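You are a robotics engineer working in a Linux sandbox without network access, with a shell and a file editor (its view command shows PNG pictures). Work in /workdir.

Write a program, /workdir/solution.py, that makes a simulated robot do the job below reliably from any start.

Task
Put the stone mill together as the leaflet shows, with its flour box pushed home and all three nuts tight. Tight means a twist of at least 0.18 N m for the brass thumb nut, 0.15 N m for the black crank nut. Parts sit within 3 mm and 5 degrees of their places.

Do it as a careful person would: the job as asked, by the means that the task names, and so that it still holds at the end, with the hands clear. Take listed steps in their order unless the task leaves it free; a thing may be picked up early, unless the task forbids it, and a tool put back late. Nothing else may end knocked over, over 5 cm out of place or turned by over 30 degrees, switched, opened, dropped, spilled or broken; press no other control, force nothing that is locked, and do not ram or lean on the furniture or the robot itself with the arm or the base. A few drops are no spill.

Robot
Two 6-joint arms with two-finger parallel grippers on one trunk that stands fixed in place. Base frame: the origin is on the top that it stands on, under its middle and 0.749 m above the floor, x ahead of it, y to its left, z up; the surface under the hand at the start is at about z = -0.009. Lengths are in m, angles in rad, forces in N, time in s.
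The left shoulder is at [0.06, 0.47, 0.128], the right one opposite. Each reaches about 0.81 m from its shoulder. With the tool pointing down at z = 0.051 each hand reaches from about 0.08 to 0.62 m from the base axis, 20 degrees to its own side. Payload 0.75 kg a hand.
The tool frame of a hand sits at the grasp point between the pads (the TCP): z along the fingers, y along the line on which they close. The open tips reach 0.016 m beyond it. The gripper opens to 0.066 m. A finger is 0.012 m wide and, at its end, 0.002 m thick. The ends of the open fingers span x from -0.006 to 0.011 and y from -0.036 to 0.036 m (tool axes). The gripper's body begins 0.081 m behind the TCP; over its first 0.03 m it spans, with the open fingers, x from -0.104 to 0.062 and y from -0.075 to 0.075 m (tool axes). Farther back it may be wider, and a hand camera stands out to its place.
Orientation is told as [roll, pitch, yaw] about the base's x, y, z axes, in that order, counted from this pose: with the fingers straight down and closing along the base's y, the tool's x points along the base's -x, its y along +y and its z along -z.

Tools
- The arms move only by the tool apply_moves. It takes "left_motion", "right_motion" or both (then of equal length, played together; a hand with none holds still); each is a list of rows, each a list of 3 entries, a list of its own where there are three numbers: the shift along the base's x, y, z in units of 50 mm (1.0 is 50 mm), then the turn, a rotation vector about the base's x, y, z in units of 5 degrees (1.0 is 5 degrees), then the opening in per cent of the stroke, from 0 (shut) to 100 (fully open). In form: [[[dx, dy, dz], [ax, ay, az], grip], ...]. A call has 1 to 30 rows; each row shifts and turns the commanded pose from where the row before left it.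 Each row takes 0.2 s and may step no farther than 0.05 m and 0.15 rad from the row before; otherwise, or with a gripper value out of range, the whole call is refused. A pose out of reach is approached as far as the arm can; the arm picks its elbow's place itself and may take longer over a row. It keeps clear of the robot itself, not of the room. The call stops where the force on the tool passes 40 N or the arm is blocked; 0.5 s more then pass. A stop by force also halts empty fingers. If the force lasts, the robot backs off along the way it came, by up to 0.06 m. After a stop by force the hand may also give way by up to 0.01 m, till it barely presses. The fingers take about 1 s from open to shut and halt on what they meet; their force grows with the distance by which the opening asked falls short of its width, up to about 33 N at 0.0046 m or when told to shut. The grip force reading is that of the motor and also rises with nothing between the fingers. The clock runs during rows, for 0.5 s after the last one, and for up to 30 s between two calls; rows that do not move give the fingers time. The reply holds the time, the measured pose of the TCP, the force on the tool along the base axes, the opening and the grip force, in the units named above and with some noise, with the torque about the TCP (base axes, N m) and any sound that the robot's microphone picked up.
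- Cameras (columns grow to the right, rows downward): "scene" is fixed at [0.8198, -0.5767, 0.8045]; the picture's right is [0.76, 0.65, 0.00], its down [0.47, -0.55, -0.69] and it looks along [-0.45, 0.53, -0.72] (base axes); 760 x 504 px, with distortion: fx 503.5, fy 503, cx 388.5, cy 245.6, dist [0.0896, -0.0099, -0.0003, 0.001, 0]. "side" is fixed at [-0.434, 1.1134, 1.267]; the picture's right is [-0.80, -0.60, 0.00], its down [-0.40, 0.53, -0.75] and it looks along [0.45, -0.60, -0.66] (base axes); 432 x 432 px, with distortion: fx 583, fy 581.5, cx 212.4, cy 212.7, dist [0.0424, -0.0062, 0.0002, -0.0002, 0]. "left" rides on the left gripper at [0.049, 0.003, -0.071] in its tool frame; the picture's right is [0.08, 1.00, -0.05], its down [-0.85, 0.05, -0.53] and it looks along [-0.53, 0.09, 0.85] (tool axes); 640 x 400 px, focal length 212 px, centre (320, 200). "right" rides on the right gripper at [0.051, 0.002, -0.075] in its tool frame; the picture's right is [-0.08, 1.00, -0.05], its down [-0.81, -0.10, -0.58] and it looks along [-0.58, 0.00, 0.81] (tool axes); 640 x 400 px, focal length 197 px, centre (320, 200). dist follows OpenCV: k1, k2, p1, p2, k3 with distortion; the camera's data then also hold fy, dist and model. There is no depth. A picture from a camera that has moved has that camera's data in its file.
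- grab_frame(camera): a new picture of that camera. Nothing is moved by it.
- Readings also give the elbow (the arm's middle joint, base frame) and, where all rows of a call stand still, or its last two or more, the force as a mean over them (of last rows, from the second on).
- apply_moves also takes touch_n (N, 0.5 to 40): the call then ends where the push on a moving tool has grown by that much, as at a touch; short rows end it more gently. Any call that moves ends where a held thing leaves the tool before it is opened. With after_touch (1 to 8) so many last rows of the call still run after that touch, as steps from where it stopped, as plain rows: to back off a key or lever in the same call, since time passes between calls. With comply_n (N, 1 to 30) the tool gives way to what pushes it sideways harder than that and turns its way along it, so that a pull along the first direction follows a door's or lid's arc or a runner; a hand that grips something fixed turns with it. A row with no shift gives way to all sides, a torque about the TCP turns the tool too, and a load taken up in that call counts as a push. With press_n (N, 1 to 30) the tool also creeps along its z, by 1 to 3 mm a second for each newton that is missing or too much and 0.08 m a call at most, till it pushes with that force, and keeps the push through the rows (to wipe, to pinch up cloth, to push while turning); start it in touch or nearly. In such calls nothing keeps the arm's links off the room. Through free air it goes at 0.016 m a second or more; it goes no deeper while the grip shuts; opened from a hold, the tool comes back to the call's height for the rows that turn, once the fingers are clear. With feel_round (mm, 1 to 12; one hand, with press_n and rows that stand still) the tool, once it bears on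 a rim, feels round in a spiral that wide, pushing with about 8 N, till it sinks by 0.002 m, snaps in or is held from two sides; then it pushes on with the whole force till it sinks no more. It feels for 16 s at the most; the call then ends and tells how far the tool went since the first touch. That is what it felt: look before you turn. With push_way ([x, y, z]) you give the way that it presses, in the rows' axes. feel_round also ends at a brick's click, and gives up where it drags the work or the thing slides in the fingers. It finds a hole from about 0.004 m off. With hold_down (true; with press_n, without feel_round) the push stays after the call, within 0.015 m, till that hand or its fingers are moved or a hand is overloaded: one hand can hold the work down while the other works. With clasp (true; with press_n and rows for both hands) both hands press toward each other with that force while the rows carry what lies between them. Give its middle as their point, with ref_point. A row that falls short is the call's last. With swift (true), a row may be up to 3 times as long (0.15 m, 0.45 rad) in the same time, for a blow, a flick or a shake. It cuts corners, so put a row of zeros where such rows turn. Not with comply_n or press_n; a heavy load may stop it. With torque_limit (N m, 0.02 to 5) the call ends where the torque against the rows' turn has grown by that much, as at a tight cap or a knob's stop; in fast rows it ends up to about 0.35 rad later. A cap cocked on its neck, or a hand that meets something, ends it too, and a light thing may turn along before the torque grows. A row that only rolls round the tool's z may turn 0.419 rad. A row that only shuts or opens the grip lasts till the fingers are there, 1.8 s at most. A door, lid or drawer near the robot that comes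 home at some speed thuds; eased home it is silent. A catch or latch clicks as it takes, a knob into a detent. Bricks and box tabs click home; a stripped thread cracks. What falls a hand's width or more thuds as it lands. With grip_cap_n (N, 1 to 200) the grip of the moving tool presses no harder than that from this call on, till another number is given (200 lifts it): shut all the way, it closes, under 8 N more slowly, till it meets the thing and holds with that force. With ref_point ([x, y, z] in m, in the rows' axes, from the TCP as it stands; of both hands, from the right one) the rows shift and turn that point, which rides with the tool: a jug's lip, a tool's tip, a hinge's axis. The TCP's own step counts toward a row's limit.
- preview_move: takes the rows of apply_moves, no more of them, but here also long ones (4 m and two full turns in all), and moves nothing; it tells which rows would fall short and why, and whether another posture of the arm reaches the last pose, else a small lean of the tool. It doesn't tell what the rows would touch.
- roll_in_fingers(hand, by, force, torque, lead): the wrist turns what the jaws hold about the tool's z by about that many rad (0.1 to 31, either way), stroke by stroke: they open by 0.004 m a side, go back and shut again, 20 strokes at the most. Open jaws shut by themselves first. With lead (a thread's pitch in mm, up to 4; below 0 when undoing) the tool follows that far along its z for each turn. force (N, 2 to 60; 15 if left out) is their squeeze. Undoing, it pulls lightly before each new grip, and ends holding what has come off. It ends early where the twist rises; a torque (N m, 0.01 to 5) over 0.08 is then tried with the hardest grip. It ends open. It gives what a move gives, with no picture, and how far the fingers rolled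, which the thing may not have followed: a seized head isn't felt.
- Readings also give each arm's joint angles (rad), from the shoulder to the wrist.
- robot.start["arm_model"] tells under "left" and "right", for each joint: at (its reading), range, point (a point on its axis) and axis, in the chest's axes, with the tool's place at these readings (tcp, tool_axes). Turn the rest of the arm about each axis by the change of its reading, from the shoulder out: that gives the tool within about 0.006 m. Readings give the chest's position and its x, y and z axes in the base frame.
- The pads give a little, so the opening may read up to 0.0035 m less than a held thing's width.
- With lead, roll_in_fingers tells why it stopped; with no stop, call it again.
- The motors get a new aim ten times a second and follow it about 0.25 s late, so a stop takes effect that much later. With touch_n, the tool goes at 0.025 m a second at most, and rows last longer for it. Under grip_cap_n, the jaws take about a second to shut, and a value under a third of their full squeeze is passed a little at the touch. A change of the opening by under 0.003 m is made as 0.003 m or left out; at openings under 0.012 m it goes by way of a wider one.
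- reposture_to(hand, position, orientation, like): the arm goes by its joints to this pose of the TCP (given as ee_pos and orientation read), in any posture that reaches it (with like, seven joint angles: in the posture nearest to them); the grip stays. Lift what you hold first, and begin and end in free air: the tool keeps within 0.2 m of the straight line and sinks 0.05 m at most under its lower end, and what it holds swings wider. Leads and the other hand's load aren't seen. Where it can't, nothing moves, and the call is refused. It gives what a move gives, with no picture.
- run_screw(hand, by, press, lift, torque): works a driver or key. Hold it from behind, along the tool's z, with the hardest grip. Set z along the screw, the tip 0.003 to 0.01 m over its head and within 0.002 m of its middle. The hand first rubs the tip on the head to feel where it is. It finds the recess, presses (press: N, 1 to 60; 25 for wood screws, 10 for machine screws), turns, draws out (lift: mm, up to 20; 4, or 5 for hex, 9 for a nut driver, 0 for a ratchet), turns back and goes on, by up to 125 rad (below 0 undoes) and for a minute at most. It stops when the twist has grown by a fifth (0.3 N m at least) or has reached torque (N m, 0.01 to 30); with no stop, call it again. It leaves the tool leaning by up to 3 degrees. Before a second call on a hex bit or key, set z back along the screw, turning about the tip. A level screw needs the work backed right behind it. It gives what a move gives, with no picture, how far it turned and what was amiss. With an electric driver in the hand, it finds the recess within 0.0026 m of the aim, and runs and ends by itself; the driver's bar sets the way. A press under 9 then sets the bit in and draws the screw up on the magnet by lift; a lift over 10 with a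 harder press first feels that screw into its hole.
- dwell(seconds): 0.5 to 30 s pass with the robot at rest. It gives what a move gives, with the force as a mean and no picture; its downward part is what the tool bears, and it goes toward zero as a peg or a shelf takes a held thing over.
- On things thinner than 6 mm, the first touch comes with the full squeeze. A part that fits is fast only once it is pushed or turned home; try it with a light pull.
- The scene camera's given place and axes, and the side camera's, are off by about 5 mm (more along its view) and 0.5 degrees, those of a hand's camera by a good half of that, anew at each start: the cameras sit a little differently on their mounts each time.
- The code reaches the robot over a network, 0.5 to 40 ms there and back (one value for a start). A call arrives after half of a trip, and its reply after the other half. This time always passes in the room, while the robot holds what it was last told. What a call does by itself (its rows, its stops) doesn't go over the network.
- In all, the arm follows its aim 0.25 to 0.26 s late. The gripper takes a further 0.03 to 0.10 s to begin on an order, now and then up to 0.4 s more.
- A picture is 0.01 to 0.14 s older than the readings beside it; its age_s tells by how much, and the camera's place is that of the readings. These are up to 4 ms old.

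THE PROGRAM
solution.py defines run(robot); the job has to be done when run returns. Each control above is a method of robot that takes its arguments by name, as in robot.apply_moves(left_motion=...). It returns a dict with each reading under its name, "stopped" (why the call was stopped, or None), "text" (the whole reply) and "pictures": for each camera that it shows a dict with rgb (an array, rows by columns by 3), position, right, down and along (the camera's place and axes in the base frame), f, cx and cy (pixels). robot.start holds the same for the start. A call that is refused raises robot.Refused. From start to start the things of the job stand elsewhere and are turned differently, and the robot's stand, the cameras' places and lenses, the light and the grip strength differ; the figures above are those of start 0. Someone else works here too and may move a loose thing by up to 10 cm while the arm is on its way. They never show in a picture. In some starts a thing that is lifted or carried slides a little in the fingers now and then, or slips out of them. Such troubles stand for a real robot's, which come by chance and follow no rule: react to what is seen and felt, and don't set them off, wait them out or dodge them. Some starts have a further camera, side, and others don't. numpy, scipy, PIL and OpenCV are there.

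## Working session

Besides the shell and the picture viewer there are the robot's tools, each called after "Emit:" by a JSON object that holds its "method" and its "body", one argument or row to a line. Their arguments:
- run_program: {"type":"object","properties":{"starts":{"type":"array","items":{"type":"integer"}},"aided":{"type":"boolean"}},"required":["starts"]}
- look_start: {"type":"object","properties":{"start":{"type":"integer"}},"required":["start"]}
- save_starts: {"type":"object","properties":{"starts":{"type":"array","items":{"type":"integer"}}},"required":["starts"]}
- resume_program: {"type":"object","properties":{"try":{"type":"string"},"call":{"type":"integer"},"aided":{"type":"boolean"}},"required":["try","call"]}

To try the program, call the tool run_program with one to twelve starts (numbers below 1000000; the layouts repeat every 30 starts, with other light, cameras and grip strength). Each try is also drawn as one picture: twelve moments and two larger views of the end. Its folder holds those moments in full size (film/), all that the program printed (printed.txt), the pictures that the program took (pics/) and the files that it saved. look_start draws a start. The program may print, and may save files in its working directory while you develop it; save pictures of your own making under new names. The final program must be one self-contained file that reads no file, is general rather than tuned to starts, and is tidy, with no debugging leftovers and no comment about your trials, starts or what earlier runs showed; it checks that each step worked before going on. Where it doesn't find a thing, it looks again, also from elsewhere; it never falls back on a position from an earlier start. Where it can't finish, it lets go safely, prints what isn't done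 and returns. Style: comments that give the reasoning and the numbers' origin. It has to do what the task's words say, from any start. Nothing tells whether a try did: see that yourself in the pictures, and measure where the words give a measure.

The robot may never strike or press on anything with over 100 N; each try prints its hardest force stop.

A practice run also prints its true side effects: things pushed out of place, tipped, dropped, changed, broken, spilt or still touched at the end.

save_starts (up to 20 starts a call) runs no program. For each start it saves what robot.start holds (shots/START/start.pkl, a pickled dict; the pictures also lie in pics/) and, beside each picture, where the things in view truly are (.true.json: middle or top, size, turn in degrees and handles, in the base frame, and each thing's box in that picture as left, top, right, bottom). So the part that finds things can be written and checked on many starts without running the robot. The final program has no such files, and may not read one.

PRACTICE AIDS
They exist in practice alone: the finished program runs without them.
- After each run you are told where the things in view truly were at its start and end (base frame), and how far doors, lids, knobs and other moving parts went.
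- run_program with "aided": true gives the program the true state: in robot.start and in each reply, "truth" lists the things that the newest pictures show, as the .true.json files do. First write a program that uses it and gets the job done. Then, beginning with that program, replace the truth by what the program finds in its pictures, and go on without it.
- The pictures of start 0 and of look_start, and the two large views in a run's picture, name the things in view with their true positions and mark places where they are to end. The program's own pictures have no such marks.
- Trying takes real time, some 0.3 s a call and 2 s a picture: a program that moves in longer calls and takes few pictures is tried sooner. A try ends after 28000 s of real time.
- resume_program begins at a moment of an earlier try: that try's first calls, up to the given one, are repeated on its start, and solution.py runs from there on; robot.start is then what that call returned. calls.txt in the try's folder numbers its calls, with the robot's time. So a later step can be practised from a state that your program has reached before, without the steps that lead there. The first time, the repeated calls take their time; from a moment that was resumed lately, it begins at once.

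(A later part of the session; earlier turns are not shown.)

Emit:
{"method": "run_program", "body": {
  "starts": [240,244,246,247,251,252,254,255,258,259,261,262],
  "aided": true
}}

```text
start 240: the program ran to its end; ended at 2372 s after 1236 calls; force stops 0; side effects: none; picture: runs/031_start240/film.png
truly, at the start (base frame, m): flour box middle [0.604, 0.006, 0.011], turned -133.0 degrees; brass bush middle [0.44, -0.2, 0.003], turned 37.0 degrees; grey bed stone middle [0.32, -0.365, -0.001], turned 54.0 degrees; steel spindle middle [0.475, -0.097, 0.072], turned -111.0 degrees; beige runner stone middle [0.11, -0.035, 0.001], turned 163.0 degrees; stone casing middle [0.222, 0.402, 0.014], turned 19.0 degrees; wooden hopper middle [0.337, -0.079, 0.013], turned -36.0 degrees; black pillar middle [0.466, 0.071, 0.014], turned 143.0 degrees; black pillar middle [0.232, 0.197, 0.014], turned 14.0 degrees; green bridge middle [0.319, -0.226, -0.004], turned 154.0 degrees; orange crank middle [0.531, -0.348, 0.018], turned 5.0 degrees; brass thumb nut middle [0.128, -0.279, -0.001], turned -39.0 degrees; brass thumb nut middle [0.268, 0.054, -0.001], turned -40.0 degrees; black crank nut middle [0.311, 0.251, 0.0], turned 162.0 degrees; spindle block middle [0.475, -0.097, 0.004], turned -75.0 degrees
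truly, at the end (base frame, m): flour box middle [0.352, 0.064, 0.021], turned -87.0 degrees; brass bush middle [0.372, 0.066, 0.059], turned 121.0 degrees; grey bed stone middle [0.372, 0.065, 0.067], turned 93.0 degrees; steel spindle middle [0.372, 0.066, 0.126], turned -35.0 degrees; beige runner stone middle [0.372, 0.066, 0.085], turned -33.0 degrees; stone casing middle [0.372, 0.066, 0.082], turned 93.0 degrees; wooden hopper middle [0.373, 0.066, 0.119], turned -32.0 degrees; black pillar middle [0.37, 0.123, 0.127], turned 174.0 degrees; black pillar middle [0.374, 0.008, 0.127], turned 31.0 degrees; green bridge middle [0.373, 0.066, 0.155], turned -87.0 degrees; orange crank middle [0.348, 0.031, 0.206], turned -125.0 degrees; brass thumb nut middle [0.369, 0.123, 0.168], turned 27.0 degrees; brass thumb nut middle [0.375, 0.008, 0.168], turned 179.0 degrees; black crank nut middle [0.372, 0.065, 0.21], turned 104.0 degrees; leaflet middle [0.618, 0.335, 0.116], turned -85.0 degrees
At the box: the box lies otherwise than planned.
At the box: the box isn't where it was.
At the bed: the bed lies otherwise than planned.
At the runner: the runner lies otherwise than planned.
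At the runner: the runner slipped out of the fingers.
At the crank nut: the right arm doesn't reach there.
At the crank nut: the right arm doesn't reach there.
At the crank nut: the right arm doesn't reach there.
At the crank nut: the right arm doesn't reach there.
At the crank nut: the right arm doesn't reach there.
At the crank nut: the right arm doesn't reach there.
At the crank nut: the right arm doesn't reach there.
At the crank nut: the right arm doesn't reach there.
At the crank nut: the right arm doesn't reach there.
At the crank nut: the right arm doesn't reach there.
At the crank nut: the right arm doesn't reach there.
At the crank nut: the right arm doesn't reach there.
Stopped, since the crank nut has failed twelve times. Not done: crank nut.

start 244: the program ran to its end; ended at 1094 s after 507 calls; force stops 0; side effects: none; picture: runs/031_start244/film.png
truly, at the start (base frame, m): flour box middle [0.261, 0.496, 0.02], turned -37.0 degrees; brass bush middle [0.182, -0.009, 0.012], turned -111.0 degrees; grey bed stone middle [0.394, -0.17, 0.008], turned 84.0 degrees; steel spindle middle [0.456, -0.048, 0.081], turned -7.0 degrees; beige runner stone middle [0.091, 0.222, 0.009], turned -149.0 degrees; stone casing middle [0.355, 0.299, 0.022], turned -171.0 degrees; wooden hopper middle [0.306, -0.057, 0.022], turned 11.0 degrees; black pillar middle [0.249, 0.258, 0.022], turned 60.0 degrees; black pillar middle [0.391, 0.45, 0.022], turned 124.0 degrees; green bridge middle [0.462, 0.065, 0.004], turned 134.0 degrees; orange crank middle [0.087, -0.295, 0.026], turned 74.0 degrees; brass thumb nut middle [0.046, -0.088, 0.007], turned 87.0 degrees; brass thumb nut middle [0.414, -0.234, 0.007], turned 17.0 degrees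; black crank nut middle [0.132, 0.293, 0.009], turned 81.0 degrees; spindle block middle [0.456, -0.048, 0.013], turned -42.0 degrees
truly, at the end (base frame, m): flour box middle [0.258, 0.118, 0.028], turned -90.0 degrees; brass bush middle [0.182, -0.009, 0.012], turned -111.0 degrees; grey bed stone middle [0.394, -0.17, 0.008], turned 84.0 degrees; steel spindle middle [0.456, -0.048, 0.081], turned -7.0 degrees; beige runner stone middle [0.091, 0.222, 0.009], turned -149.0 degrees; stone casing middle [0.355, 0.299, 0.022], turned -171.0 degrees; wooden hopper middle [0.306, -0.057, 0.022], turned 11.0 degrees; black pillar middle [0.249, 0.258, 0.022], turned 60.0 degrees; black pillar middle [0.391, 0.45, 0.022], turned 124.0 degrees; green bridge middle [0.462, 0.065, 0.004], turned 134.0 degrees; orange crank middle [0.087, -0.295, 0.026], turned 74.0 degrees; brass thumb nut middle [0.046, -0.088, 0.007], turned 87.0 degrees; brass thumb nut middle [0.414, -0.234, 0.007], turned 17.0 degrees; black crank nut middle [0.132, 0.293, 0.009], turned 81.0 degrees; leaflet middle [0.606, 0.435, 0.136], turned -88.0 degrees
At the box: the box lies otherwise than planned.
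At the box: the box isn't where it was.
At the box: the box lies otherwise than planned.
At the box: the box isn't where it was.
At the box: the box lies otherwise than planned.
At the box: the box isn't where it was.
At the box: the box lies otherwise than planned.
At the box: the box isn't where it was.
At the box: the box lies otherwise than planned.
At the box: the box isn't where it was.
At the box: the box lies otherwise than planned.
At the box: the box isn't where it was.
Stopped, since the box has failed twelve times. Not done: box, bush, bed, spindle, runner, casing, hopper, pillar, pillar, bridge, thumb nut, thumb nut, crank, crank nut.

start 246: the program did not end by itself; ended at 423 s after 157 calls; force stops 0; side effects: mill drawer is still touched; picture: runs/031_start246/film.png
truly, at the start (base frame, m): flour box middle [0.363, 0.444, 0.012], turned 163.0 degrees; brass bush middle [0.576, -0.166, 0.004], turned -132.0 degrees; grey bed stone middle [0.346, 0.3, 0.0], turned -64.0 degrees; steel spindle middle [0.488, -0.047, 0.073], turned 91.0 degrees; beige runner stone middle [0.17, -0.03, 0.001], turned -64.0 degrees; stone casing middle [0.132, 0.201, 0.014], turned 166.0 degrees; wooden hopper middle [0.316, -0.101, 0.014], turned 57.0 degrees; black pillar middle [0.267, 0.313, 0.014], turned -20.0 degrees; black pillar middle [0.488, 0.112, 0.014], turned -155.0 degrees; green bridge middle [0.254, -0.238, -0.004], turned -35.0 degrees; orange crank middle [0.394, -0.226, 0.018], turned -55.0 degrees; brass thumb nut middle [0.307, 0.011, -0.001], turned -84.0 degrees; brass thumb nut middle [0.405, 0.313, -0.001], turned 1.0 degrees; black crank nut middle [0.45, -0.385, 0.001], turned 139.0 degrees; spindle block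 middle [0.488, -0.047, 0.005], turned -85.0 degrees; leaflet middle [0.595, 0.431, 0.122], turned -92.0 degrees
truly, at the end (base frame, m): flour box middle [0.363, 0.443, 0.056], turned 164.0 degrees; brass bush middle [0.576, -0.166, 0.004], turned -132.0 degrees; grey bed stone middle [0.346, 0.3, 0.0], turned -64.0 degrees; steel spindle middle [0.488, -0.047, 0.073], turned 91.0 degrees; beige runner stone middle [0.17, -0.03, 0.001], turned -64.0 degrees; stone casing middle [0.132, 0.201, 0.014], turned 166.0 degrees; wooden hopper middle [0.316, -0.101, 0.014], turned 57.0 degrees; black pillar middle [0.267, 0.313, 0.014], turned -20.0 degrees; black pillar middle [0.488, 0.112, 0.014], turned -155.0 degrees; green bridge middle [0.254, -0.238, -0.004], turned -35.0 degrees; orange crank middle [0.394, -0.226, 0.018], turned -55.0 degrees; brass thumb nut middle [0.307, 0.011, -0.001], turned -84.0 degrees; brass thumb nut middle [0.405, 0.313, -0.001], turned 1.0 degrees; black crank nut middle [0.45, -0.385, 0.001], turned 139.0 degrees; leaflet middle [0.595, 0.431, 0.122], turned -92.0 degrees

start 247: the program ran to its end; ended at 1124 s after 597 calls; force stops 3, the hardest at 40 N; side effects: none; picture: runs/031_start247/film.png
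truly, at the start (base frame, m): flour box middle [0.091, 0.305, 0.01], turned -128.0 degrees; brass bush middle [0.436, 0.041, 0.003], turned 97.0 degrees; grey bed stone middle [0.282, -0.135, -0.001], turned -58.0 degrees; steel spindle middle [0.392, -0.107, 0.065], turned 69.0 degrees; beige runner stone middle [0.277, 0.307, 0.0], turned 6.0 degrees; stone casing middle [0.136, 0.024, 0.012], turned -106.0 degrees; wooden hopper middle [0.159, -0.272, 0.012], turned 96.0 degrees; black pillar middle [0.365, 0.315, 0.012], turned -121.0 degrees; black pillar middle [0.276, 0.447, 0.012], turned -33.0 degrees; green bridge middle [0.54, 0.025, -0.004], turned -25.0 degrees; orange crank middle [0.537, -0.103, 0.016], turned -57.0 degrees; brass thumb nut middle [0.616, -0.168, -0.002], turned -132.0 degrees; brass thumb nut middle [0.397, -0.387, -0.002], turned 117.0 degrees; black crank nut middle [0.455, -0.256, 0.0], turned -140.0 degrees; spindle block middle [0.392, -0.107, 0.004], turned -74.0 degrees; leaflet middle [0.596, 0.305, 0.13], turned -88.0 degrees
truly, at the end (base frame, m): flour box middle [0.274, 0.02, 0.017], turned -85.0 degrees; brass bush middle [0.436, 0.041, 0.003], turned 97.0 degrees; grey bed stone middle [0.282, -0.135, -0.001], turned -58.0 degrees; steel spindle middle [0.392, -0.107, 0.065], turned 69.0 degrees; beige runner stone middle [0.277, 0.307, 0.0], turned 6.0 degrees; stone casing middle [0.371, 0.416, 0.012], turned -106.0 degrees; wooden hopper middle [0.159, -0.272, 0.012], turned 96.0 degrees; black pillar middle [0.365, 0.315, 0.012], turned -121.0 degrees; black pillar middle [0.276, 0.447, 0.012], turned -33.0 degrees; green bridge middle [0.54, 0.025, -0.004], turned -25.0 degrees; orange crank middle [0.537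, -0.103, 0.016], turned -57.0 degrees; brass thumb nut middle [0.616, -0.168, -0.002], turned -132.0 degrees; brass thumb nut middle [0.397, -0.387, -0.002], turned 117.0 degrees; black crank nut middle [0.455, -0.256, 0.0], turned -140.0 degrees; leaflet middle [0.596, 0.305, 0.13], turned -88.0 degrees
At the box: the box doesn't go in.
At the box: the box slipped out of the fingers.
At the box: the box lies otherwise than planned.
At the box: the box isn't where it was.
At the box: the box lies otherwise than planned.
At the box: the box isn't where it was.
At the box: the box lies otherwise than planned.
At the box: the box isn't where it was.
At the box: the box lies otherwise than planned.
At the box: the box isn't where it was.
At the box: the box lies otherwise than planned.
At the box: the box isn't where it was.
Stopped, since the box has failed twelve times. Not done: box, bush, bed, spindle, runner, casing, hopper, pillar, pillar, bridge, thumb nut, thumb nut, crank, crank nut.

start 251: the program ran to its end; ended at 3656 s after 1915 calls; force stops 3, the hardest at 48 N; side effects: none; picture: runs/031_start251/film.png
truly, at the start (base frame, m): flour box middle [0.511, -0.08, 0.016], turned 160.0 degrees; brass bush middle [0.548, 0.078, 0.008], turned 34.0 degrees; grey bed stone middle [0.158, 0.165, 0.004], turned -177.0 degrees; steel spindle middle [0.629, 0.037, 0.077], turned 42.0 degrees; beige runner stone middle [0.249, 0.043, 0.005], turned -56.0 degrees; stone casing middle [0.434, 0.23, 0.018], turned -17.0 degrees; wooden hopper middle [0.191, 0.283, 0.018], turned 97.0 degrees; black pillar middle [0.504, 0.311, 0.018], turned 32.0 degrees; black pillar middle [0.5, 0.123, 0.018], turned 74.0 degrees; green bridge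 middle [0.137, 0.021, 0.0], turned 132.0 degrees; orange crank middle [0.458, -0.224, 0.022], turned -63.0 degrees; brass thumb nut middle [0.177, -0.264, 0.003], turned 23.0 degrees; brass thumb nut middle [0.36, -0.204, 0.003], turned -85.0 degrees; black crank nut middle [0.454, 0.411, 0.005], turned -46.0 degrees
truly, at the end (base frame, m): flour box middle [0.37, 0.075, 0.025], turned -87.0 degrees; brass bush middle [0.391, 0.077, 0.064], turned -61.0 degrees; grey bed stone middle [0.391, 0.077, 0.072], turned 94.0 degrees; steel spindle middle [0.391, 0.077, 0.132], turned -4.0 degrees; beige runner stone middle [0.391, 0.077, 0.09], turned 179.0 degrees; stone casing middle [0.391, 0.077, 0.087], turned -87.0 degrees; wooden hopper middle [0.391, 0.076, 0.125], turned 19.0 degrees; black pillar middle [0.488, -0.116, 0.006], turned 32.0 degrees; black pillar middle [0.388, 0.135, 0.132], turned 93.0 degrees; green bridge middle [0.391, 0.077, 0.16], turned 93.0 degrees; orange crank middle [0.394, 0.035, 0.215], turned -86.0 degrees; brass thumb nut middle [0.394, 0.019, 0.173], turned 148.0 degrees; brass thumb nut middle [0.387, 0.135, 0.173], turned -135.0 degrees; black crank nut middle [0.392, 0.076, 0.211], turned -74.0 degrees
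At the box: the runner lies otherwise than planned.
At the box: the box lies otherwise than planned.
At the box: the box isn't where it was.
At the bed: the bed lies otherwise than planned.
At the spindle: the left arm was stopped on its way.
At the spindle: the spindle lies otherwise than planned.
At the bridge: the bridge doesn't go on.
At the bridge: the bridge lies otherwise than planned.
At the bridge: the bridge doesn't go on.
At the bridge: the bridge doesn't go on.
At the bridge: the bridge is stuck above its seat.
The mill is put together.

start 252: the program ran to its end; ended at 1128 s after 528 calls; force stops 2, the hardest at 41 N; side effects: none; picture: runs/031_start252/film.png
truly, at the start (base frame, m): flour box middle [0.524, -0.108, 0.015], turned -102.0 degrees; brass bush middle [0.167, -0.163, 0.007], turned -98.0 degrees; grey bed stone middle [0.24, 0.453, 0.003], turned -102.0 degrees; steel spindle middle [0.528, 0.077, 0.074], turned -11.0 degrees; beige runner stone middle [0.609, 0.022, 0.005], turned -147.0 degrees; stone casing middle [0.132, 0.157, 0.017], turned 162.0 degrees; wooden hopper middle [0.339, 0.483, 0.017], turned -179.0 degrees; black pillar middle [0.424, 0.598, 0.017], turned 73.0 degrees; black pillar middle [0.021, 0.321, 0.017], turned 34.0 degrees; green bridge middle [0.391, -0.311, 0.0], turned 154.0 degrees; orange crank middle [0.313, -0.166, 0.021], turned -87.0 degrees; brass thumb nut middle [0.231, -0.068, 0.003], turned 15.0 degrees; brass thumb nut middle [0.261, 0.62, 0.003], turned -70.0 degrees; black crank nut middle [0.322, -0.032, 0.004], turned 82.0 degrees; leaflet middle [0.597, 0.43, 0.138], turned -88.0 degrees; spindle block middle [0.528, 0.077, 0.008], turned -110.0 degrees
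truly, at the end (base frame, m): flour box middle [0.267, 0.14, 0.023], turned -88.0 degrees; brass bush middle [0.167, -0.163, 0.007], turned -98.0 degrees; grey bed stone middle [0.24, 0.453, 0.003], turned -102.0 degrees; steel spindle middle [0.528, 0.077, 0.074], turned -11.0 degrees; beige runner stone middle [0.609, 0.022, 0.005], turned -147.0 degrees; stone casing middle [0.251, -0.418, 0.017], turned -59.0 degrees; wooden hopper middle [0.339, 0.483, 0.017], turned -179.0 degrees; black pillar middle [0.424, 0.598, 0.017], turned 73.0 degrees; black pillar middle [0.021, 0.321, 0.017], turned 34.0 degrees; green bridge middle [0.391, -0.311, 0.0], turned 154.0 degrees; orange crank middle [0.313, -0.166, 0.021], turned -87.0 degrees; brass thumb nut middle [0.231, -0.068, 0.003], turned 15.0 degrees; brass thumb nut middle [0.261, 0.62, 0.003], turned -70.0 degrees; black crank nut middle [0.322, -0.032, 0.004], turned 82.0 degrees; leaflet middle [0.597, 0.43, 0.138], turned -88.0 degrees
At the box: the casing isn't where it was.
At the box: the box lies otherwise than planned.
At the box: the box isn't where it was.
At the box: the box lies otherwise than planned.
At the box: the box isn't where it was.
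At the box: the box lies otherwise than planned.
At the box: the box isn't where it was.
At the box: the box lies otherwise than planned.
At the box: the box isn't where it was.
At the box: the box lies otherwise than planned.
At the box: the box isn't where it was.
At the box: the box lies otherwise than planned.
Stopped, since the box has failed twelve times. Not done: box, bush, bed, spindle, runner, casing, hopper, pillar, pillar, bridge, thumb nut, thumb nut, crank, crank nut.

start 254: the program did not end by itself; ended at 500 s after 191 calls; force stops 0; side effects: mill drawer is still touched; picture: runs/031_start254/film.png
truly, at the start (base frame, m): flour box middle [0.483, 0.418, 0.012], turned 135.0 degrees; brass bush middle [0.275, -0.145, 0.003], turned -129.0 degrees; grey bed stone middle [0.451, -0.249, -0.001], turned 125.0 degrees; steel spindle middle [0.366, -0.19, 0.073], turned -66.0 degrees; beige runner stone middle [0.143, 0.129, 0.001], turned -103.0 degrees; stone casing middle [0.26, 0.429, 0.014], turned -5.0 degrees; wooden hopper middle [0.202, -0.008, 0.013], turned -34.0 degrees; black pillar middle [0.306, 0.204, 0.014], turned -160.0 degrees; black pillar middle [0.37, 0.301, 0.014], turned -159.0 degrees; green bridge middle [0.104, -0.328, -0.004], turned 160.0 degrees; orange crank middle [0.553, -0.186, 0.018], turned -89.0 degrees; brass thumb nut middle [0.543, -0.406, -0.001], turned -168.0 degrees; brass thumb nut middle [0.43, 0.203, -0.001], turned 48.0 degrees; black crank nut middle [0.381, -0.264, 0.001], turned -162.0 degrees; spindle block middle [0.366, -0.19, 0.004], turned -90.0 degrees
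truly, at the end (base frame, m): flour box middle [0.271, 0.02, 0.019], turned -90.0 degrees; brass bush middle [0.275, -0.145, 0.003], turned -129.0 degrees; grey bed stone middle [0.451, -0.249, -0.001], turned 125.0 degrees; steel spindle middle [0.366, -0.19, 0.073], turned -66.0 degrees; beige runner stone middle [0.143, 0.129, 0.001], turned -103.0 degrees; stone casing middle [0.26, 0.429, 0.014], turned -5.0 degrees; wooden hopper middle [0.151, 0.245, 0.013], turned -49.0 degrees; black pillar middle [0.306, 0.204, 0.014], turned -160.0 degrees; black pillar middle [0.37, 0.301, 0.014], turned -159.0 degrees; green bridge middle [0.104, -0.328, -0.004], turned 160.0 degrees; orange crank middle [0.553, -0.186, 0.018], turned -89.0 degrees; brass thumb nut middle [0.543, -0.406, -0.001], turned -168.0 degrees; brass thumb nut middle [0.43, 0.203, -0.001], turned 48.0 degrees; black crank nut middle [0.381, -0.264, 0.001], turned -162.0 degrees; spindle block middle [0.366, -0.19, 0.004], turned -90.0 degrees

start 255: the program ran to its end; ended at 924 s after 342 calls; force stops 0; side effects: none; picture: runs/031_start255/film.png
truly, at the start (base frame, m): flour box middle [0.169, 0.276, 0.014], turned 21.0 degrees; brass bush middle [0.295, -0.196, 0.006], turned 180.0 degrees; grey bed stone middle [0.188, 0.093, 0.002], turned -43.0 degrees; steel spindle middle [0.586, -0.112, 0.072], turned 48.0 degrees; beige runner stone middle [0.224, -0.247, 0.003], turned 148.0 degrees; stone casing middle [0.191, -0.075, 0.016], turned 144.0 degrees; wooden hopper middle [0.313, 0.38, 0.015], turned -83.0 degrees; black pillar middle [0.447, 0.131, 0.016], turned 130.0 degrees; black pillar middle [0.498, -0.03, 0.016], turned 140.0 degrees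; green bridge middle [0.418, -0.246, -0.002], turned 69.0 degrees; orange crank middle [0.362, -0.51, 0.02], turned 3.0 degrees; brass thumb nut middle [0.489, -0.118, 0.001], turned 10.0 degrees; brass thumb nut middle [0.306, -0.309, 0.001], turned -142.0 degrees; black crank nut middle [0.525, -0.389, 0.003], turned -43.0 degrees; leaflet middle [0.595, 0.239, 0.116], turned -90.0 degrees; spindle block middle [0.586, -0.112, 0.007], turned -82.0 degrees
truly, at the end (base frame, m): flour box middle [0.288, -0.079, 0.024], turned -84.0 degrees; brass bush middle [0.295, -0.196, 0.006], turned 180.0 degrees; grey bed stone middle [0.188, 0.093, 0.002], turned -43.0 degrees; steel spindle middle [0.586, -0.112, 0.072], turned 48.0 degrees; beige runner stone middle [0.224, -0.247, 0.003], turned 148.0 degrees; stone casing middle [0.262, -0.421, 0.016], turned 135.0 degrees; wooden hopper middle [0.313, 0.38, 0.015], turned -83.0 degrees; black pillar middle [0.447, 0.131, 0.016], turned 130.0 degrees; black pillar middle [0.498, -0.03, 0.016], turned 140.0 degrees; green bridge middle [0.418, -0.246, -0.002], turned 69.0 degrees; orange crank middle [0.362, -0.51, 0.02], turned 3.0 degrees; brass thumb nut middle [0.489, -0.118, 0.001], turned 10.0 degrees; brass thumb nut middle [0.306, -0.309, 0.001], turned -142.0 degrees; black crank nut middle [0.525, -0.389, 0.003], turned -43.0 degrees
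At the box: the box lies otherwise than planned.
At the box: the box lies otherwise than planned.
At the box: the box lies otherwise than planned.
At the box: the box lies otherwise than planned.
At the box: the box lies otherwise than planned.
At the box: the box lies otherwise than planned.
At the box: the box lies otherwise than planned.
At the box: the box lies otherwise than planned.
At the box: the box lies otherwise than planned.
At the box: the box lies otherwise than planned.
At the box: the box lies otherwise than planned.
At the box: the box lies otherwise than planned.
Stopped, since the box has failed twelve times. Not done: box, bush, bed, spindle, runner, casing, hopper, pillar, pillar, bridge, thumb nut, thumb nut, crank, crank nut.

start 258: the program did not end by itself; ended at 494 s after 200 calls; force stops 0; side effects: mill drawer is still touched; picture: runs/031_start258/film.png
truly, at the start (base frame, m): flour box middle [0.454, 0.399, 0.014], turned 49.0 degrees; brass bush middle [0.444, -0.229, 0.006], turned -113.0 degrees; grey bed stone middle [0.118, -0.189, 0.002], turned 125.0 degrees; steel spindle middle [0.551, -0.016, 0.071], turned 179.0 degrees; beige runner stone middle [0.485, 0.22, 0.004], turned 165.0 degrees; stone casing middle [0.291, 0.412, 0.016], turned 146.0 degrees; wooden hopper middle [0.433, -0.015, 0.016], turned -61.0 degrees; black pillar middle [0.317, 0.565, 0.016], turned 45.0 degrees; black pillar middle [0.036, 0.347, 0.016], turned 179.0 degrees; green bridge middle [0.306, 0.174, -0.001], turned -84.0 degrees; orange crank middle [0.546, -0.138, 0.02], turned 148.0 degrees; brass thumb nut middle [0.204, 0.167, 0.002], turned -76.0 degrees; brass thumb nut middle [0.543, 0.148, 0.002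], turned -36.0 degrees; black crank nut middle [0.335, -0.155, 0.004], turned -20.0 degrees
truly, at the end (base frame, m): flour box middle [0.454, 0.399, 0.058], turned 49.0 degrees; brass bush middle [0.444, -0.229, 0.006], turned -113.0 degrees; grey bed stone middle [0.118, -0.189, 0.002], turned 125.0 degrees; steel spindle middle [0.551, -0.016, 0.071], turned 179.0 degrees; beige runner stone middle [0.485, 0.22, 0.004], turned 165.0 degrees; stone casing middle [0.291, 0.412, 0.016], turned 146.0 degrees; wooden hopper middle [0.433, -0.015, 0.016], turned -61.0 degrees; black pillar middle [0.317, 0.565, 0.016], turned 45.0 degrees; black pillar middle [0.036, 0.347, 0.016], turned 179.0 degrees; green bridge middle [0.188, 0.28, -0.001], turned 15.0 degrees; orange crank middle [0.546, -0.138, 0.02], turned 148.0 degrees; brass thumb nut middle [0.223, 0.351, 0.002], turned -1.0 degrees; brass thumb nut middle [0.543, 0.148, 0.002], turned -36.0 degrees; black crank nut middle [0.335, -0.155, 0.004], turned -20.0 degrees; leaflet middle [0.653, 0.441, 0.134], turned -86.0 degrees; spindle block middle [0.551, -0.017, 0.007], turned -55.0 degrees

start 259: the program ran to its end; ended at 4163 s after 2075 calls; force stops 7, the hardest at 40 N; side effects: mill nut on the floor; picture: runs/031_start259/film.png
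truly, at the start (base frame, m): flour box middle [0.454, 0.356, 0.02], turned -17.0 degrees; brass bush middle [0.304, -0.142, 0.012], turned -45.0 degrees; grey bed stone middle [0.545, -0.028, 0.008], turned -23.0 degrees; steel spindle middle [0.387, -0.188, 0.077], turned -89.0 degrees; beige runner stone middle [0.28, 0.258, 0.009], turned -99.0 degrees; stone casing middle [0.226, 0.12, 0.022], turned 72.0 degrees; wooden hopper middle [0.085, -0.263, 0.021], turned -133.0 degrees; black pillar middle [0.578, 0.023, 0.022], turned -78.0 degrees; black pillar middle [0.424, 0.153, 0.022], turned -80.0 degrees; green bridge middle [0.309, -0.258, 0.005], turned 103.0 degrees; orange crank middle [0.431, -0.345, 0.026], turned -37.0 degrees; brass thumb nut middle [0.539, 0.197, 0.007], turned 85.0 degrees; brass thumb nut middle [0.171, -0.326, 0.007], turned -173.0 degrees; black crank nut middle [0.413, -0.472, 0.009], turned 88.0 degrees; spindle block middle [0.387, -0.188, 0.013], turned -118.0 degrees; leaflet middle [0.694, 0.335, 0.137], turned -97.0 degrees
truly, at the end (base frame, m): flour box middle [0.368, 0.029, 0.029], turned -94.0 degrees; brass bush middle [0.388, 0.028, 0.065], turned -124.0 degrees; grey bed stone middle [0.388, 0.028, 0.073], turned 86.0 degrees; steel spindle middle [0.388, 0.028, 0.129], turned -76.0 degrees; beige runner stone middle [0.387, 0.028, 0.09], turned -165.0 degrees; stone casing middle [0.388, 0.028, 0.086], turned -94.0 degrees; wooden hopper middle [0.389, 0.029, 0.122], turned -92.0 degrees; black pillar middle [0.392, 0.083, 0.13], turned -19.0 degrees; black pillar middle [0.384, -0.027, 0.13], turned -76.0 degrees; green bridge middle [0.387, 0.028, 0.156], turned 86.0 degrees; orange crank middle [0.431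, -0.345, 0.026], turned -37.0 degrees; brass thumb nut middle [0.384, -0.027, 0.168], turned 125.0 degrees; brass thumb nut middle [-0.666, 1.524, -0.727], turned -50.0 degrees; black crank nut middle [0.413, -0.472, 0.009], turned 88.0 degrees; spindle block middle [0.385, -0.192, 0.013], turned -118.0 degrees
At the box: the box lies otherwise than planned.
At the box: the box isn't where it was.
At the box: the box lies otherwise than planned.
At the box: the box isn't where it was.
At the bed: the bed lies otherwise than planned.
At the bed: the bed doesn't go on.
At the runner: the runner lies otherwise than planned.
At the runner: the left arm doesn't reach there.
At the runner: the left arm doesn't reach there.
At the pillar: the pillar doesn't go on.
At the pillar: the pillar isn't where it was.
At the pillar: the pillar isn't where it was.
At the thumb nut: the thumb nut isn't where it was.
At the thumb nut: the thumb nut isn't where it was.
At the thumb nut: the thumb nut isn't where it was.
At the thumb nut: the thumb nut isn't where it was.
At the thumb nut: the thumb nut isn't where it was.
At the thumb nut: the thumb nut isn't where it was.
At the thumb nut: the thumb nut isn't where it was.
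At the thumb nut: the thumb nut isn't where it was.
At the thumb nut: the thumb nut isn't where it was.
At the thumb nut: the thumb nut isn't where it was.
At the thumb nut: the thumb nut isn't where it was.
At the thumb nut: the thumb nut isn't where it was.
At the thumb nut: the thumb nut isn't where it was.
Stopped, since the thumb nut has failed twelve times. Not done: thumb nut, crank, crank nut.

start 261: the program ran to its end; ended at 1227 s after 487 calls; force stops 0; side effects: none; picture: runs/031_start261/film.png
truly, at the start (base frame, m): flour box middle [0.346, 0.226, 0.015], turned -108.0 degrees; brass bush middle [0.437, 0.141, 0.007], turned 108.0 degrees; grey bed stone middle [0.282, -0.024, 0.003], turned -7.0 degrees; steel spindle middle [0.509, -0.186, 0.074], turned 68.0 degrees; beige runner stone middle [0.2, 0.072, 0.004], turned -81.0 degrees; stone casing middle [0.45, -0.391, 0.017], turned -57.0 degrees; wooden hopper middle [0.263, 0.4, 0.016], turned -167.0 degrees; black pillar middle [0.527, 0.118, 0.017], turned 171.0 degrees; black pillar middle [0.525, 0.29, 0.017], turned 111.0 degrees; green bridge middle [0.349, -0.212, 0.0], turned -101.0 degrees; orange crank middle [0.152, -0.09, 0.021], turned -129.0 degrees; brass thumb nut middle [0.597, 0.02, 0.002], turned 16.0 degrees; brass thumb nut middle [0.306, -0.122, 0.002], turned 59.0 degrees; black crank nut middle [0.122, -0.294, 0.004], turned 126.0 degrees; spindle block middle [0.509, -0.187, 0.008], turned -82.0 degrees; leaflet middle [0.687, 0.293, 0.126], turned -97.0 degrees
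truly, at the end (base frame, m): flour box middle [0.314, 0.021, 0.023], turned -96.0 degrees; brass bush middle [0.437, 0.141, 0.007], turned 108.0 degrees; grey bed stone middle [0.161, 0.279, 0.003], turned 15.0 degrees; steel spindle middle [0.509, -0.186, 0.074], turned 68.0 degrees; beige runner stone middle [0.106, 0.049, 0.004], turned -81.0 degrees; stone casing middle [0.45, -0.391, 0.017], turned -57.0 degrees; wooden hopper middle [0.263, 0.4, 0.016], turned -167.0 degrees; black pillar middle [0.527, 0.118, 0.017], turned 171.0 degrees; black pillar middle [0.525, 0.29, 0.017], turned 111.0 degrees; green bridge middle [0.349, -0.212, 0.0], turned -101.0 degrees; orange crank middle [0.152, -0.09, 0.021], turned -129.0 degrees; brass thumb nut middle [0.597, 0.02, 0.002], turned 16.0 degrees; brass thumb nut middle [0.306, -0.122, 0.002], turned 59.0 degrees; black crank nut middle [0.122, -0.294, 0.004], turned 126.0 degrees
At the box: the bed lies otherwise than planned.
At the box: the runner isn't where it was.
At the box: the box lies otherwise than planned.
At the box: the box isn't where it was.
At the box: the box lies otherwise than planned.
At the box: the box isn't where it was.
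At the box: the box lies otherwise than planned.
At the box: the box isn't where it was.
At the box: the box lies otherwise than planned.
At the box: the box isn't where it was.
At the box: the box lies otherwise than planned.
At the box: the box isn't where it was.
Stopped, since the box has failed twelve times. Not done: box, bush, bed, spindle, runner, casing, hopper, pillar, pillar, bridge, thumb nut, thumb nut, crank, crank nut.

start 262: the program ran to its end; ended at 2932 s after 1351 calls; force stops 2, the hardest at 40 N; side effects: none; picture: runs/031_start262/film.png
truly, at the start (base frame, m): flour box middle [0.119, 0.304, 0.013], turned -72.0 degrees; brass bush middle [0.433, -0.317, 0.005], turned 19.0 degrees; grey bed stone middle [0.177, 0.016, 0.001], turned -11.0 degrees; steel spindle middle [0.382, -0.275, 0.073], turned 55.0 degrees; beige runner stone middle [0.124, -0.283, 0.002], turned 95.0 degrees; stone casing middle [0.191, -0.173, 0.015], turned -91.0 degrees; wooden hopper middle [0.385, 0.103, 0.014], turned -110.0 degrees; black pillar middle [0.251, 0.21, 0.015], turned -143.0 degrees; black pillar middle [0.378, 0.231, 0.015], turned 82.0 degrees; green bridge middle [0.564, -0.25, -0.003], turned -164.0 degrees; orange crank middle [0.481, -0.415, 0.019], turned 85.0 degrees; brass thumb nut middle [0.337, -0.466, 0.0], turned -110.0 degrees; brass thumb nut middle [0.483, -0.123, 0.0], turned -116.0 degrees; black crank nut middle [0.077, -0.104, 0.002], turned -11.0 degrees; spindle block middle [0.382, -0.275, 0.006], turned -109.0 degrees
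truly, at the end (base frame, m): flour box middle [0.325, -0.048, 0.022], turned -90.0 degrees; brass bush middle [0.345, -0.048, 0.061], turned -42.0 degrees; grey bed stone middle [0.346, -0.048, 0.069], turned -90.0 degrees; steel spindle middle [0.346, -0.048, 0.128], turned 84.0 degrees; beige runner stone middle [0.346, -0.048, 0.087], turned 180.0 degrees; stone casing middle [0.346, -0.048, 0.083], turned -90.0 degrees; wooden hopper middle [0.347, -0.048, 0.121], turned -100.0 degrees; black pillar middle [0.345, -0.106, 0.129], turned -143.0 degrees; black pillar middle [0.346, 0.009, 0.129], turned 68.0 degrees; green bridge middle [0.346, -0.048, 0.157], turned -90.0 degrees; orange crank middle [0.347, -0.089, 0.211], turned -89.0 degrees; brass thumb nut middle [0.345, -0.106, 0.17], turned 62.0 degrees; brass thumb nut middle [0.346, 0.01, 0.17], turned 55.0 degrees; black crank nut middle [0.346, -0.049, 0.207], turned 138.0 degrees; spindle block middle [0.382, -0.276, 0.006], turned -109.0 degrees
At the box: the bed lies otherwise than planned.
At the box: the box lies otherwise than planned.
At the box: the box isn't where it was.
At the bed: the bed isn't where it was.
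At the bed: the bed lies otherwise than planned.
At the spindle: the spindle lies otherwise than planned.
At the runner: the runner lies otherwise than planned.
The mill is put together.
```

```bash
cd /workdir; for n in 246 254 258; do tail -n 2 runs/031_start$n/out.log | cut -c1-200; tail -n 3 runs/031_start$n/printed.txt; done; grep "spot box" runs/031_start244/out.log | head -6;  grep "spot box" runs/031_start255/out.log | head -6; echo; grep -v "settle\|anchor\|    to " runs/031_start240/out.log | sed -n '/===== crank$/,$p' | head -50 | cut -c1-220
```

```text
[153 419s]   settle 1 [-0.4  0.5  1.1  0.  -0.1  0.1]
[154 420s]   settle 1 [-0.1  0.2  0.6 -0.  -0.   0.3]
[189 496s]   hold sup 0.66 n 514 [ 0.1  0.9 -0.6 -1.5 -0.  -0.1] w 13.0
[191 500s]   anchor [ 2.3  0.9 -4.3  0.3 -0.4 -0.5]
[196 491s]   settle 1 [-0.4  0.3 -0.4 -0.  -0.1  0. ]
[197 492s]   settle 1 [ 0.  -0.4  0.3 -0.  -0.1  0. ]
[152 453s]   spot box sup 0.81 n 664 [-0.1  3.  -0.7 -0.1  0.2  1. ] z -0.7 
[154 455s]   spot box sup 0.78 n 643 [ 0.4 -0.2  0.5 -0.1 -0.1 -0.1] z -0.2 
[187 510s]   spot box sup 0.83 n 306 [  94.6    2.2   -2.    -1.4    0.2 -179.8] z 6.2 
[196 537s]   spot box sup 0.65 n 312 [ 0.5  1.6  0.  -0.  -0.   0.1] z 6.2 
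[198 539s]   spot box sup 0.63 n 302 [ 0.1  0.2  0.3  0.  -0.1  0.1] z 6.5 
[243 616s]   spot box sup 0.69 n 307 [  94.8    5.5   -0.8   -0.5   -0.2 -178.2] z -0.8 
[173 481s]   spot box sup 0.75 n 780 [ 2.2  1.2 -0.7 -0.2 -0.2  1.8] z -0.7 
[175 483s]   spot box sup 0.71 n 737 [ 0.1  0.1 -0.   0.  -0.  -0. ] z -0.8 
[229 592s]   spot box sup 0.86 n 333 [  91.6   10.1   -0.1    1.    -1.9 -179.4] z 10.6 
[239 622s]   spot box sup 0.74 n 378 [ -91.7  -10.    -0.7    0.6   -1.6 -179.9] z 9.9 
[249 647s]   spot box sup 0.87 n 270 [ 91.7  10.2   1.2  -0.4   1.3 180. ] z 11.1 
[258 678s]   spot box sup 0.74 n 305 [ 0.5 -0.  -0.6 -0.  -0.1  0.2] z 10.4 

[1032 2023s] ===== crank
[1032 2023s] REACH crank right cost 4.3 tilt 0 w 23 [ 489.82 -352.79   -9.56] -> [ 253.02 -380.39   -9.56]
[1036 2034s]   spot crank sup 0.86 n 343 [ 2.8 -1.   0.6 -0.   0.   0.4] z 0.6 
[1038 2035s]   spot crank sup 0.84 n 407 [ 0.1 -0.  -0.2 -0.   0.  -0. ] z 0.3 
[1044 2040s]   hold sup 0.78 n 425 [-0.1 -0.1 -0.3  0.2  0.1 -0.2] w 21.7
[1047 2046s]   hold sup 0.78 n 421 [ 0.1  0.  -0.3 -0.   0.3  0. ] w 21.7
[1060 2070s]  SPINDLE [  0.4  -0.   56.2   0.1   0.3 140.4] 0.43/82 0.45/66 0.57/97 0.35/47 0.59/132 0.62/140 [([-3.6, 1.1, 57.7], -31, 0)]
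[1060 2070s] REACH crank right cost 3.3 tilt 40 w 23 [ 253.02 -380.39   -9.56] -> [375.77  64.02 181.76]
[1066 2082s]   spot crank sup 0.84 n 417 [-0.6 -0.8  0.9  0.   0.   0.1] z 0.9 
[1068 2083s]   spot crank sup 0.78 n 493 [-0.1  0.  -0.1  0.   0.  -0.1] z 0.8 
[1074 2089s]   hold sup 0.77 n 312 [ 0.1  0.  -0.1  0.1  0.2 -0.1] w 21.7
[1078 2102s]   hold sup 0.77 n 309 [-0.1 -0.   0.   0.  -0.1  0.1] w 21.7
[1080 2104s]   hold sup 0.78 n 309 [ 0. -0.  0.  0.  0.  0.] w 21.7
[1086 2119s]   hold sup 0.80 n 295 [ 0.   0.   0.  -0.1  0.1 -0.1] w 21.7
[1086 2119s]  EASE crank True 5 [  -0.6   -0.1  186.     0.3    0.3 -130.1] [([-28.2, -28.9, 186.7], -129, 0)]
[1089 2124s]  SEEN crank 1 0.83 [   0.3    0.1  186.6   -0.2    5.4 -129.5] [([-29.2, -30.8, 178.9], -129, 5)]
[1089 2124s] STATE before crank nut cpu 401 ['1118556']
[1089 2124s] ===== crank nut
[1089 2124s] REACH crank nut left cost 2.7 tilt -20 w 26 [315.   249.    -9.56] -> [375.77  64.02 194.14]
[1098 2140s]   spot crank nut sup 0.70 n 156 [ 0.6  0.6 -0.1  0.  -0.   0.3] z -0.1 
[1100 2142s]   spot crank nut sup 0.69 n 164 [-0.  -0.3 -0.2  0.  -0.  -2. ] z -0.3 
[1106 2147s]   hold sup 0.74 n 125 [-0.3 -0.   0.6 -0.1 -0.3  0. ] w 25.4
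[1109 2154s]   hold sup 0.74 n 127 [-0.   0.   0.1 -0.   0.2  0.1] w 25.4
[1111 2156s]   hold sup 0.72 n 124 [ 0.  -0.   0.   0.1  0.1 -0. ] w 25.4
[1116 2165s]   hold sup 0.71 n 126 [ 0.   0.  -0.1  0.1  0.   0. ] w 25.4
[1116 2165s]  EASE crank nut True 2 [ -0.1   1.2 202.4  -0.2  -0.  -59.9] [([-3.5, 3.0, 203.2], 102, 0)]
[1119 2169s]  SEEN crank nut 1 0.71 [ -0.4  -0.1 203.2   0.5   0.8 -60.3] [([-3.6, 1.1, 203.2], 102, 1)]
[1129 2193s]   spot crank sup 0.78 n 302 [-1.  -0.7  0.2 -0.8  0.1  1.8] z 192.7 
[1129 2193s] CRANK -37.65725673726178 [([-28.2, -30.9, 178.9], -127, 5)]
[1132 2197s] CAGE right 50 [([-28.2, -30.9, 178.9], -127, 5)]
[1132 2197s] PRINT At the crank nut: the right arm doesn't reach there.
[1138 2208s]   spot crank sup 0.80 n 300 [-0.1 -0.2  0.3  0.1  0.  -0.1] z 193.0 
[1138 2208s] CRANK -37.76941586329295 [([-28.2, -30.9, 178.9], -127, 5)]
[1141 2212s] CAGE right 50 [([-28.2, -30.9, 178.9], -127, 5)]
[1141 2212s] PRINT At the crank nut: the right arm doesn't reach there.
[1147 2223s]   spot crank sup 0.78 n 299 [ 0.  -0.   0.1 -0.   0.   0. ] z 193.1 
[1147 2223s] CRANK -37.76143321763478 [([-28.2, -30.9, 178.9], -127, 5)]
[1150 2227s] CAGE right 50 [([-28.2, -30.9, 178.9], -127, 5)]
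[1150 2227s] PRINT At the crank nut: the right arm doesn't reach there.
[1156 2238s]   spot crank sup 0.80 n 302 [-0.1  0.1 -0.1 -0.1 -0.  -0. ] z 193.0 
[1156 2238s] CRANK -37.77184540315266 [([-28.2, -30.9, 178.9], -127, 5)]
[1159 2242s] CAGE right 50 [([-28.2, -30.9, 178.9], -127, 5)]
[1159 2242s] PRINT At the crank nut: the right arm doesn't reach there.
[1165 2254s]   spot crank sup 0.79 n 297 [ 0.1  0.  -0.1 -0.   0.1 -0. ] z 192.9 
[1165 2254s] CRANK -37.789416582431535 [([-28.2, -30.9, 178.9], -127, 5)]
[1168 2258s] CAGE right 50 [([-28.2, -30.9, 178.9], -127, 5)]
[1168 2258s] PRINT At the crank nut: the right arm doesn't reach there.
[1174 2270s]   spot crank sup 0.79 n 301 [ 0.1 -0.   0.3  0.1 -0.2  0. ] z 193.2 
[1174 2270s] CRANK -37.75941264426777 [([-28.2, -30.9, 178.9], -127, 5)]
[1177 2273s] CAGE right 50 [([-28.2, -30.9, 178.9], -127, 5)]
```

```bash
cd /workdir && grep -v "settle\|anchor\|    to " runs/031_start251/out.log | sed -n '/===== pillar$/,$p' | head -60 | cut -c1-220
```

```text
[705 1495s] ===== pillar
[705 1495s] REACH pillar left cost 3.8 tilt 30 w 21 [498.   311.    -6.67] -> [389.71  18.57 107.  ]
[711 1511s]   spot pillar sup 0.65 n 101 [ 1.1 -0.7  0.9  0.   0.   0.1] z 0.9 
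[713 1512s]   spot pillar sup 0.65 n 120 [ 0.2  0.1 -0.4 -0.  -0.  -0.2] z 0.4 
[721 1519s]   hold sup 0.70 n 121 [-0.   0.   0.   0.1 -0.2  0.1] w 19.6
[724 1525s]   hold sup 0.71 n 121 [ 0.  -0.6 -0.4  0.6 -0.1  0.4] w 19.6
[726 1527s]   hold sup 0.73 n 121 [ 0.3  0.1 -0.5 -0.2  0.1 -0.1] w 19.6
[737 1547s]   hold sup 0.75 n 88 [-0.7 -0.  -0.1 -0.1 -0.  -0. ] w 19.4
[740 1554s]   hold sup 0.85 n 75 [-0.1  0.  -0.  -0.1 -0.  -0.1] w 19.4
[740 1554s]  EASE pillar True 13 [  0.8 -56.4 111.3  -0.3  -0.3 -29.8] [([5.1, -55.9, 112.4], 11, 1)]
[743 1558s]  SEEN pillar 1 0.84 [ -0.  -56.2 110.2   1.1   0.5 -30.2] [([5.1, -56.8, 112.4], 12, 0)]
[743 1558s] STATE before pillar cpu 405 ['1253968']
[743 1558s] ===== pillar
[743 1558s] REACH pillar left cost 3.2 tilt 20 w 21 [493.   121.    -6.67] -> [382.93 134.64 107.  ]
[748 1566s]   spot pillar sup 0.76 n 112 [ 1.2  1.8  0.6 -0.   0.  -0.5] z 0.6 
[751 1568s]   spot pillar sup 0.71 n 130 [ 0.2 -0.2  0.3 -0.   0.  -0.7] z 0.9 
[759 1576s]   hold sup 0.82 n 131 [ 0.1 -0.1  1.1  0.2  0.6  0. ] w 19.6
[762 1581s]   hold sup 0.82 n 132 [-0.1 -0.1  0.5  0.1  0.1  0. ] w 19.6
[764 1583s]   hold sup 0.83 n 132 [-0.1  0.1  0.1 -0.1 -0.1 -0.1] w 19.6
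[775 1606s]   hold sup 0.76 n 110 [ 0.3 -0.1  0.  -0.1  0.4 -0. ] w 19.6
[775 1606s]  EASE pillar True 10 [  0.1  55.  110.2  -0.5   0.6  14.8] [([5.1, -56.8, 112.4], 12, 0), ([4.9, 56.1, 112.4], 91, 0)]
[776 1609s]    SOUND heard: thud
[778 1610s]  SEEN pillar 1 0.82 [ -0.3  55.7 112.   -0.5  -0.6  14.7] [([3.9, 56.1, 112.4], 94, 0)]
[778 1610s] STATE before bridge cpu 410 ['1253968']
[778 1610s] ===== bridge
[788 1628s]  SPINDLE [-0.1 -0.2 59.1  0.3 -3.1  4.4] 0.58/4 0.58/5 0.56/10 0.50/-25 0.53/27 0.53/36 [([0.6, -0.6, 58.4], 3, 4)]
[788 1628s] REACH bridge left cost 3.5 tilt -20 w 29 [132.    20.    -6.67] -> [386.32  76.61 152.68]
[794 1637s]   spot bridge sup 0.74 n 232 [-1.2  1.1 -0.2  0.   0.   1. ] z -0.2 
[796 1638s]   spot bridge sup 0.84 n 243 [-0.8  0.4  1.5  0.1  0.1  0.2] z 1.3 
[802 1644s]   hold sup 0.86 n 247 [-1.   0.   0.7 -0.1  0.2  0.1] w 28.8
[806 1651s]   hold sup 0.79 n 246 [-0.1  0.  -0.2 -0.  -0.2 -0.1] w 28.8
[808 1653s]   hold sup 0.82 n 246 [ 0.1 -0.   0.1 -0.2  0.2  0.1] w 28.8
[812 1660s]   hold sup 0.81 n 246 [ 0.1 -0.   0.2  0.  -0.  -0. ] w 28.8
[816 1667s]   hold sup 0.82 n 247 [-0.1  0.  -0.2  0.   0.1 -0. ] w 28.8
[820 1673s]   hold sup 0.82 n 246 [ 0.1 -0.   0.2  0.1 -0.  -0. ] w 28.8
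[824 1679s]   hold sup 0.82 n 246 [-0.  -0.  -0.   0.   0.1 -0. ] w 28.8
[828 1685s]   hold sup 0.81 n 245 [ 0.   0.   0.  -0.1 -0.   0. ] w 28.8
[832 1690s]   hold sup 0.83 n 247 [-0.1 -0.  -0.1  0.   0.1 -0. ] w 28.8
[836 1696s]   hold sup 0.83 n 246 [-0.  0. -0. -0.  0. -0.] w 28.8
[841 1704s]   hold sup 0.80 n 254 [ 1.  -0.  -0.9 -0.2  8.3 -0.4] w 28.8
[845 1710s]   hold sup 0.79 n 252 [ 0.   0.  -0.1 -0.3  0.1  0.2] w 28.8
[849 1716s]   hold sup 0.78 n 253 [-0.   0.  -0.   0.  -0.  -0.1] w 28.8
[849 1716s]  EASE bridge False 40 [ -6.9  -1.5 225.2   0.5   0.4   0.3] [([4.6, -14.4, 199.1], 90, 1)]
[850 1718s] PRINT At the bridge: the bridge doesn't go on.
[853 1724s]   hold sup 0.80 n 251 [ 0.2 -0.1  0.   0.4 -0.1 -0.2] w 28.8
[854 1727s]    STOP apply_moves stopped in row 4 (left hand): the force on the tool passed its limit at 48 N (the readings are from after the stop); the commanded pose is now the measured one
[857 1730s]    STOP apply_moves stopped in row 5 (left hand): the force on the tool passed its limit at 42 N (the readings are from after the stop); the commanded pose is now the measured one
[870 1751s]  SPINDLE [-0.1 -0.3 57.8  2.3 -3.2 -4.7] 0.25/-4 0.20/-6 0.24/1 0.20/-23 0.21/31 0.20/60 [([3.2, -5.6, 58.4], 5, 5)]
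[870 1751s] REACH bridge left cost 4.1 tilt 20 w 29 [295.   420.    -6.67] -> [386.32  76.61 152.68]
[876 1765s]   spot bridge sup 0.52 n 461 [18.8 -5.6 -3.1  0.  -0.  -0.6] z -3.1 
[876 1765s] PRINT At the bridge: the bridge lies otherwise than planned.
[885 1783s]  SPINDLE [-0.  -0.3 58.8  3.  -2.1  5.1] 0.46/5 0.40/-8 0.43/10 0.46/-30 0.43/11 0.43/54 [([3.2, -5.6, 58.4], 5, 5)]
[885 1783s] REACH bridge left cost 4.2 tilt 20 w 29 [313.78 414.4   -9.77] -> [386.32  76.61 152.68]
[890 1793s]   spot bridge sup 0.67 n 375 [ 0.3 -1.7  2.4  0.1  0.   0.5] z -0.7 
[892 1795s]   spot bridge sup 0.71 n 411 [ 0.2 -0.2  0.5 -0.   0.   0.2] z -0.2 
[898 1800s]   hold sup 0.74 n 358 [ 0.2 -0.1 -0.2 -0.2  0.3 -0.3] w 28.8
[902 1808s]   hold sup 0.76 n 360 [-0.3  0.  -0.  -0.1  0.2 -0. ] w 28.8
[904 1811s]   hold sup 0.74 n 360 [ 0.1  0.1  0.  -0.5 -0.1 -0.2] w 28.8
[909 1821s]   hold sup 0.73 n 359 [ 0.6  0.1  0.3 -0.5 -0.8 -0.2] w 28.8
[913 1829s]   hold sup 0.74 n 361 [-0.1  0.  -0.1 -0.1  0.1 -0. ] w 28.8
```

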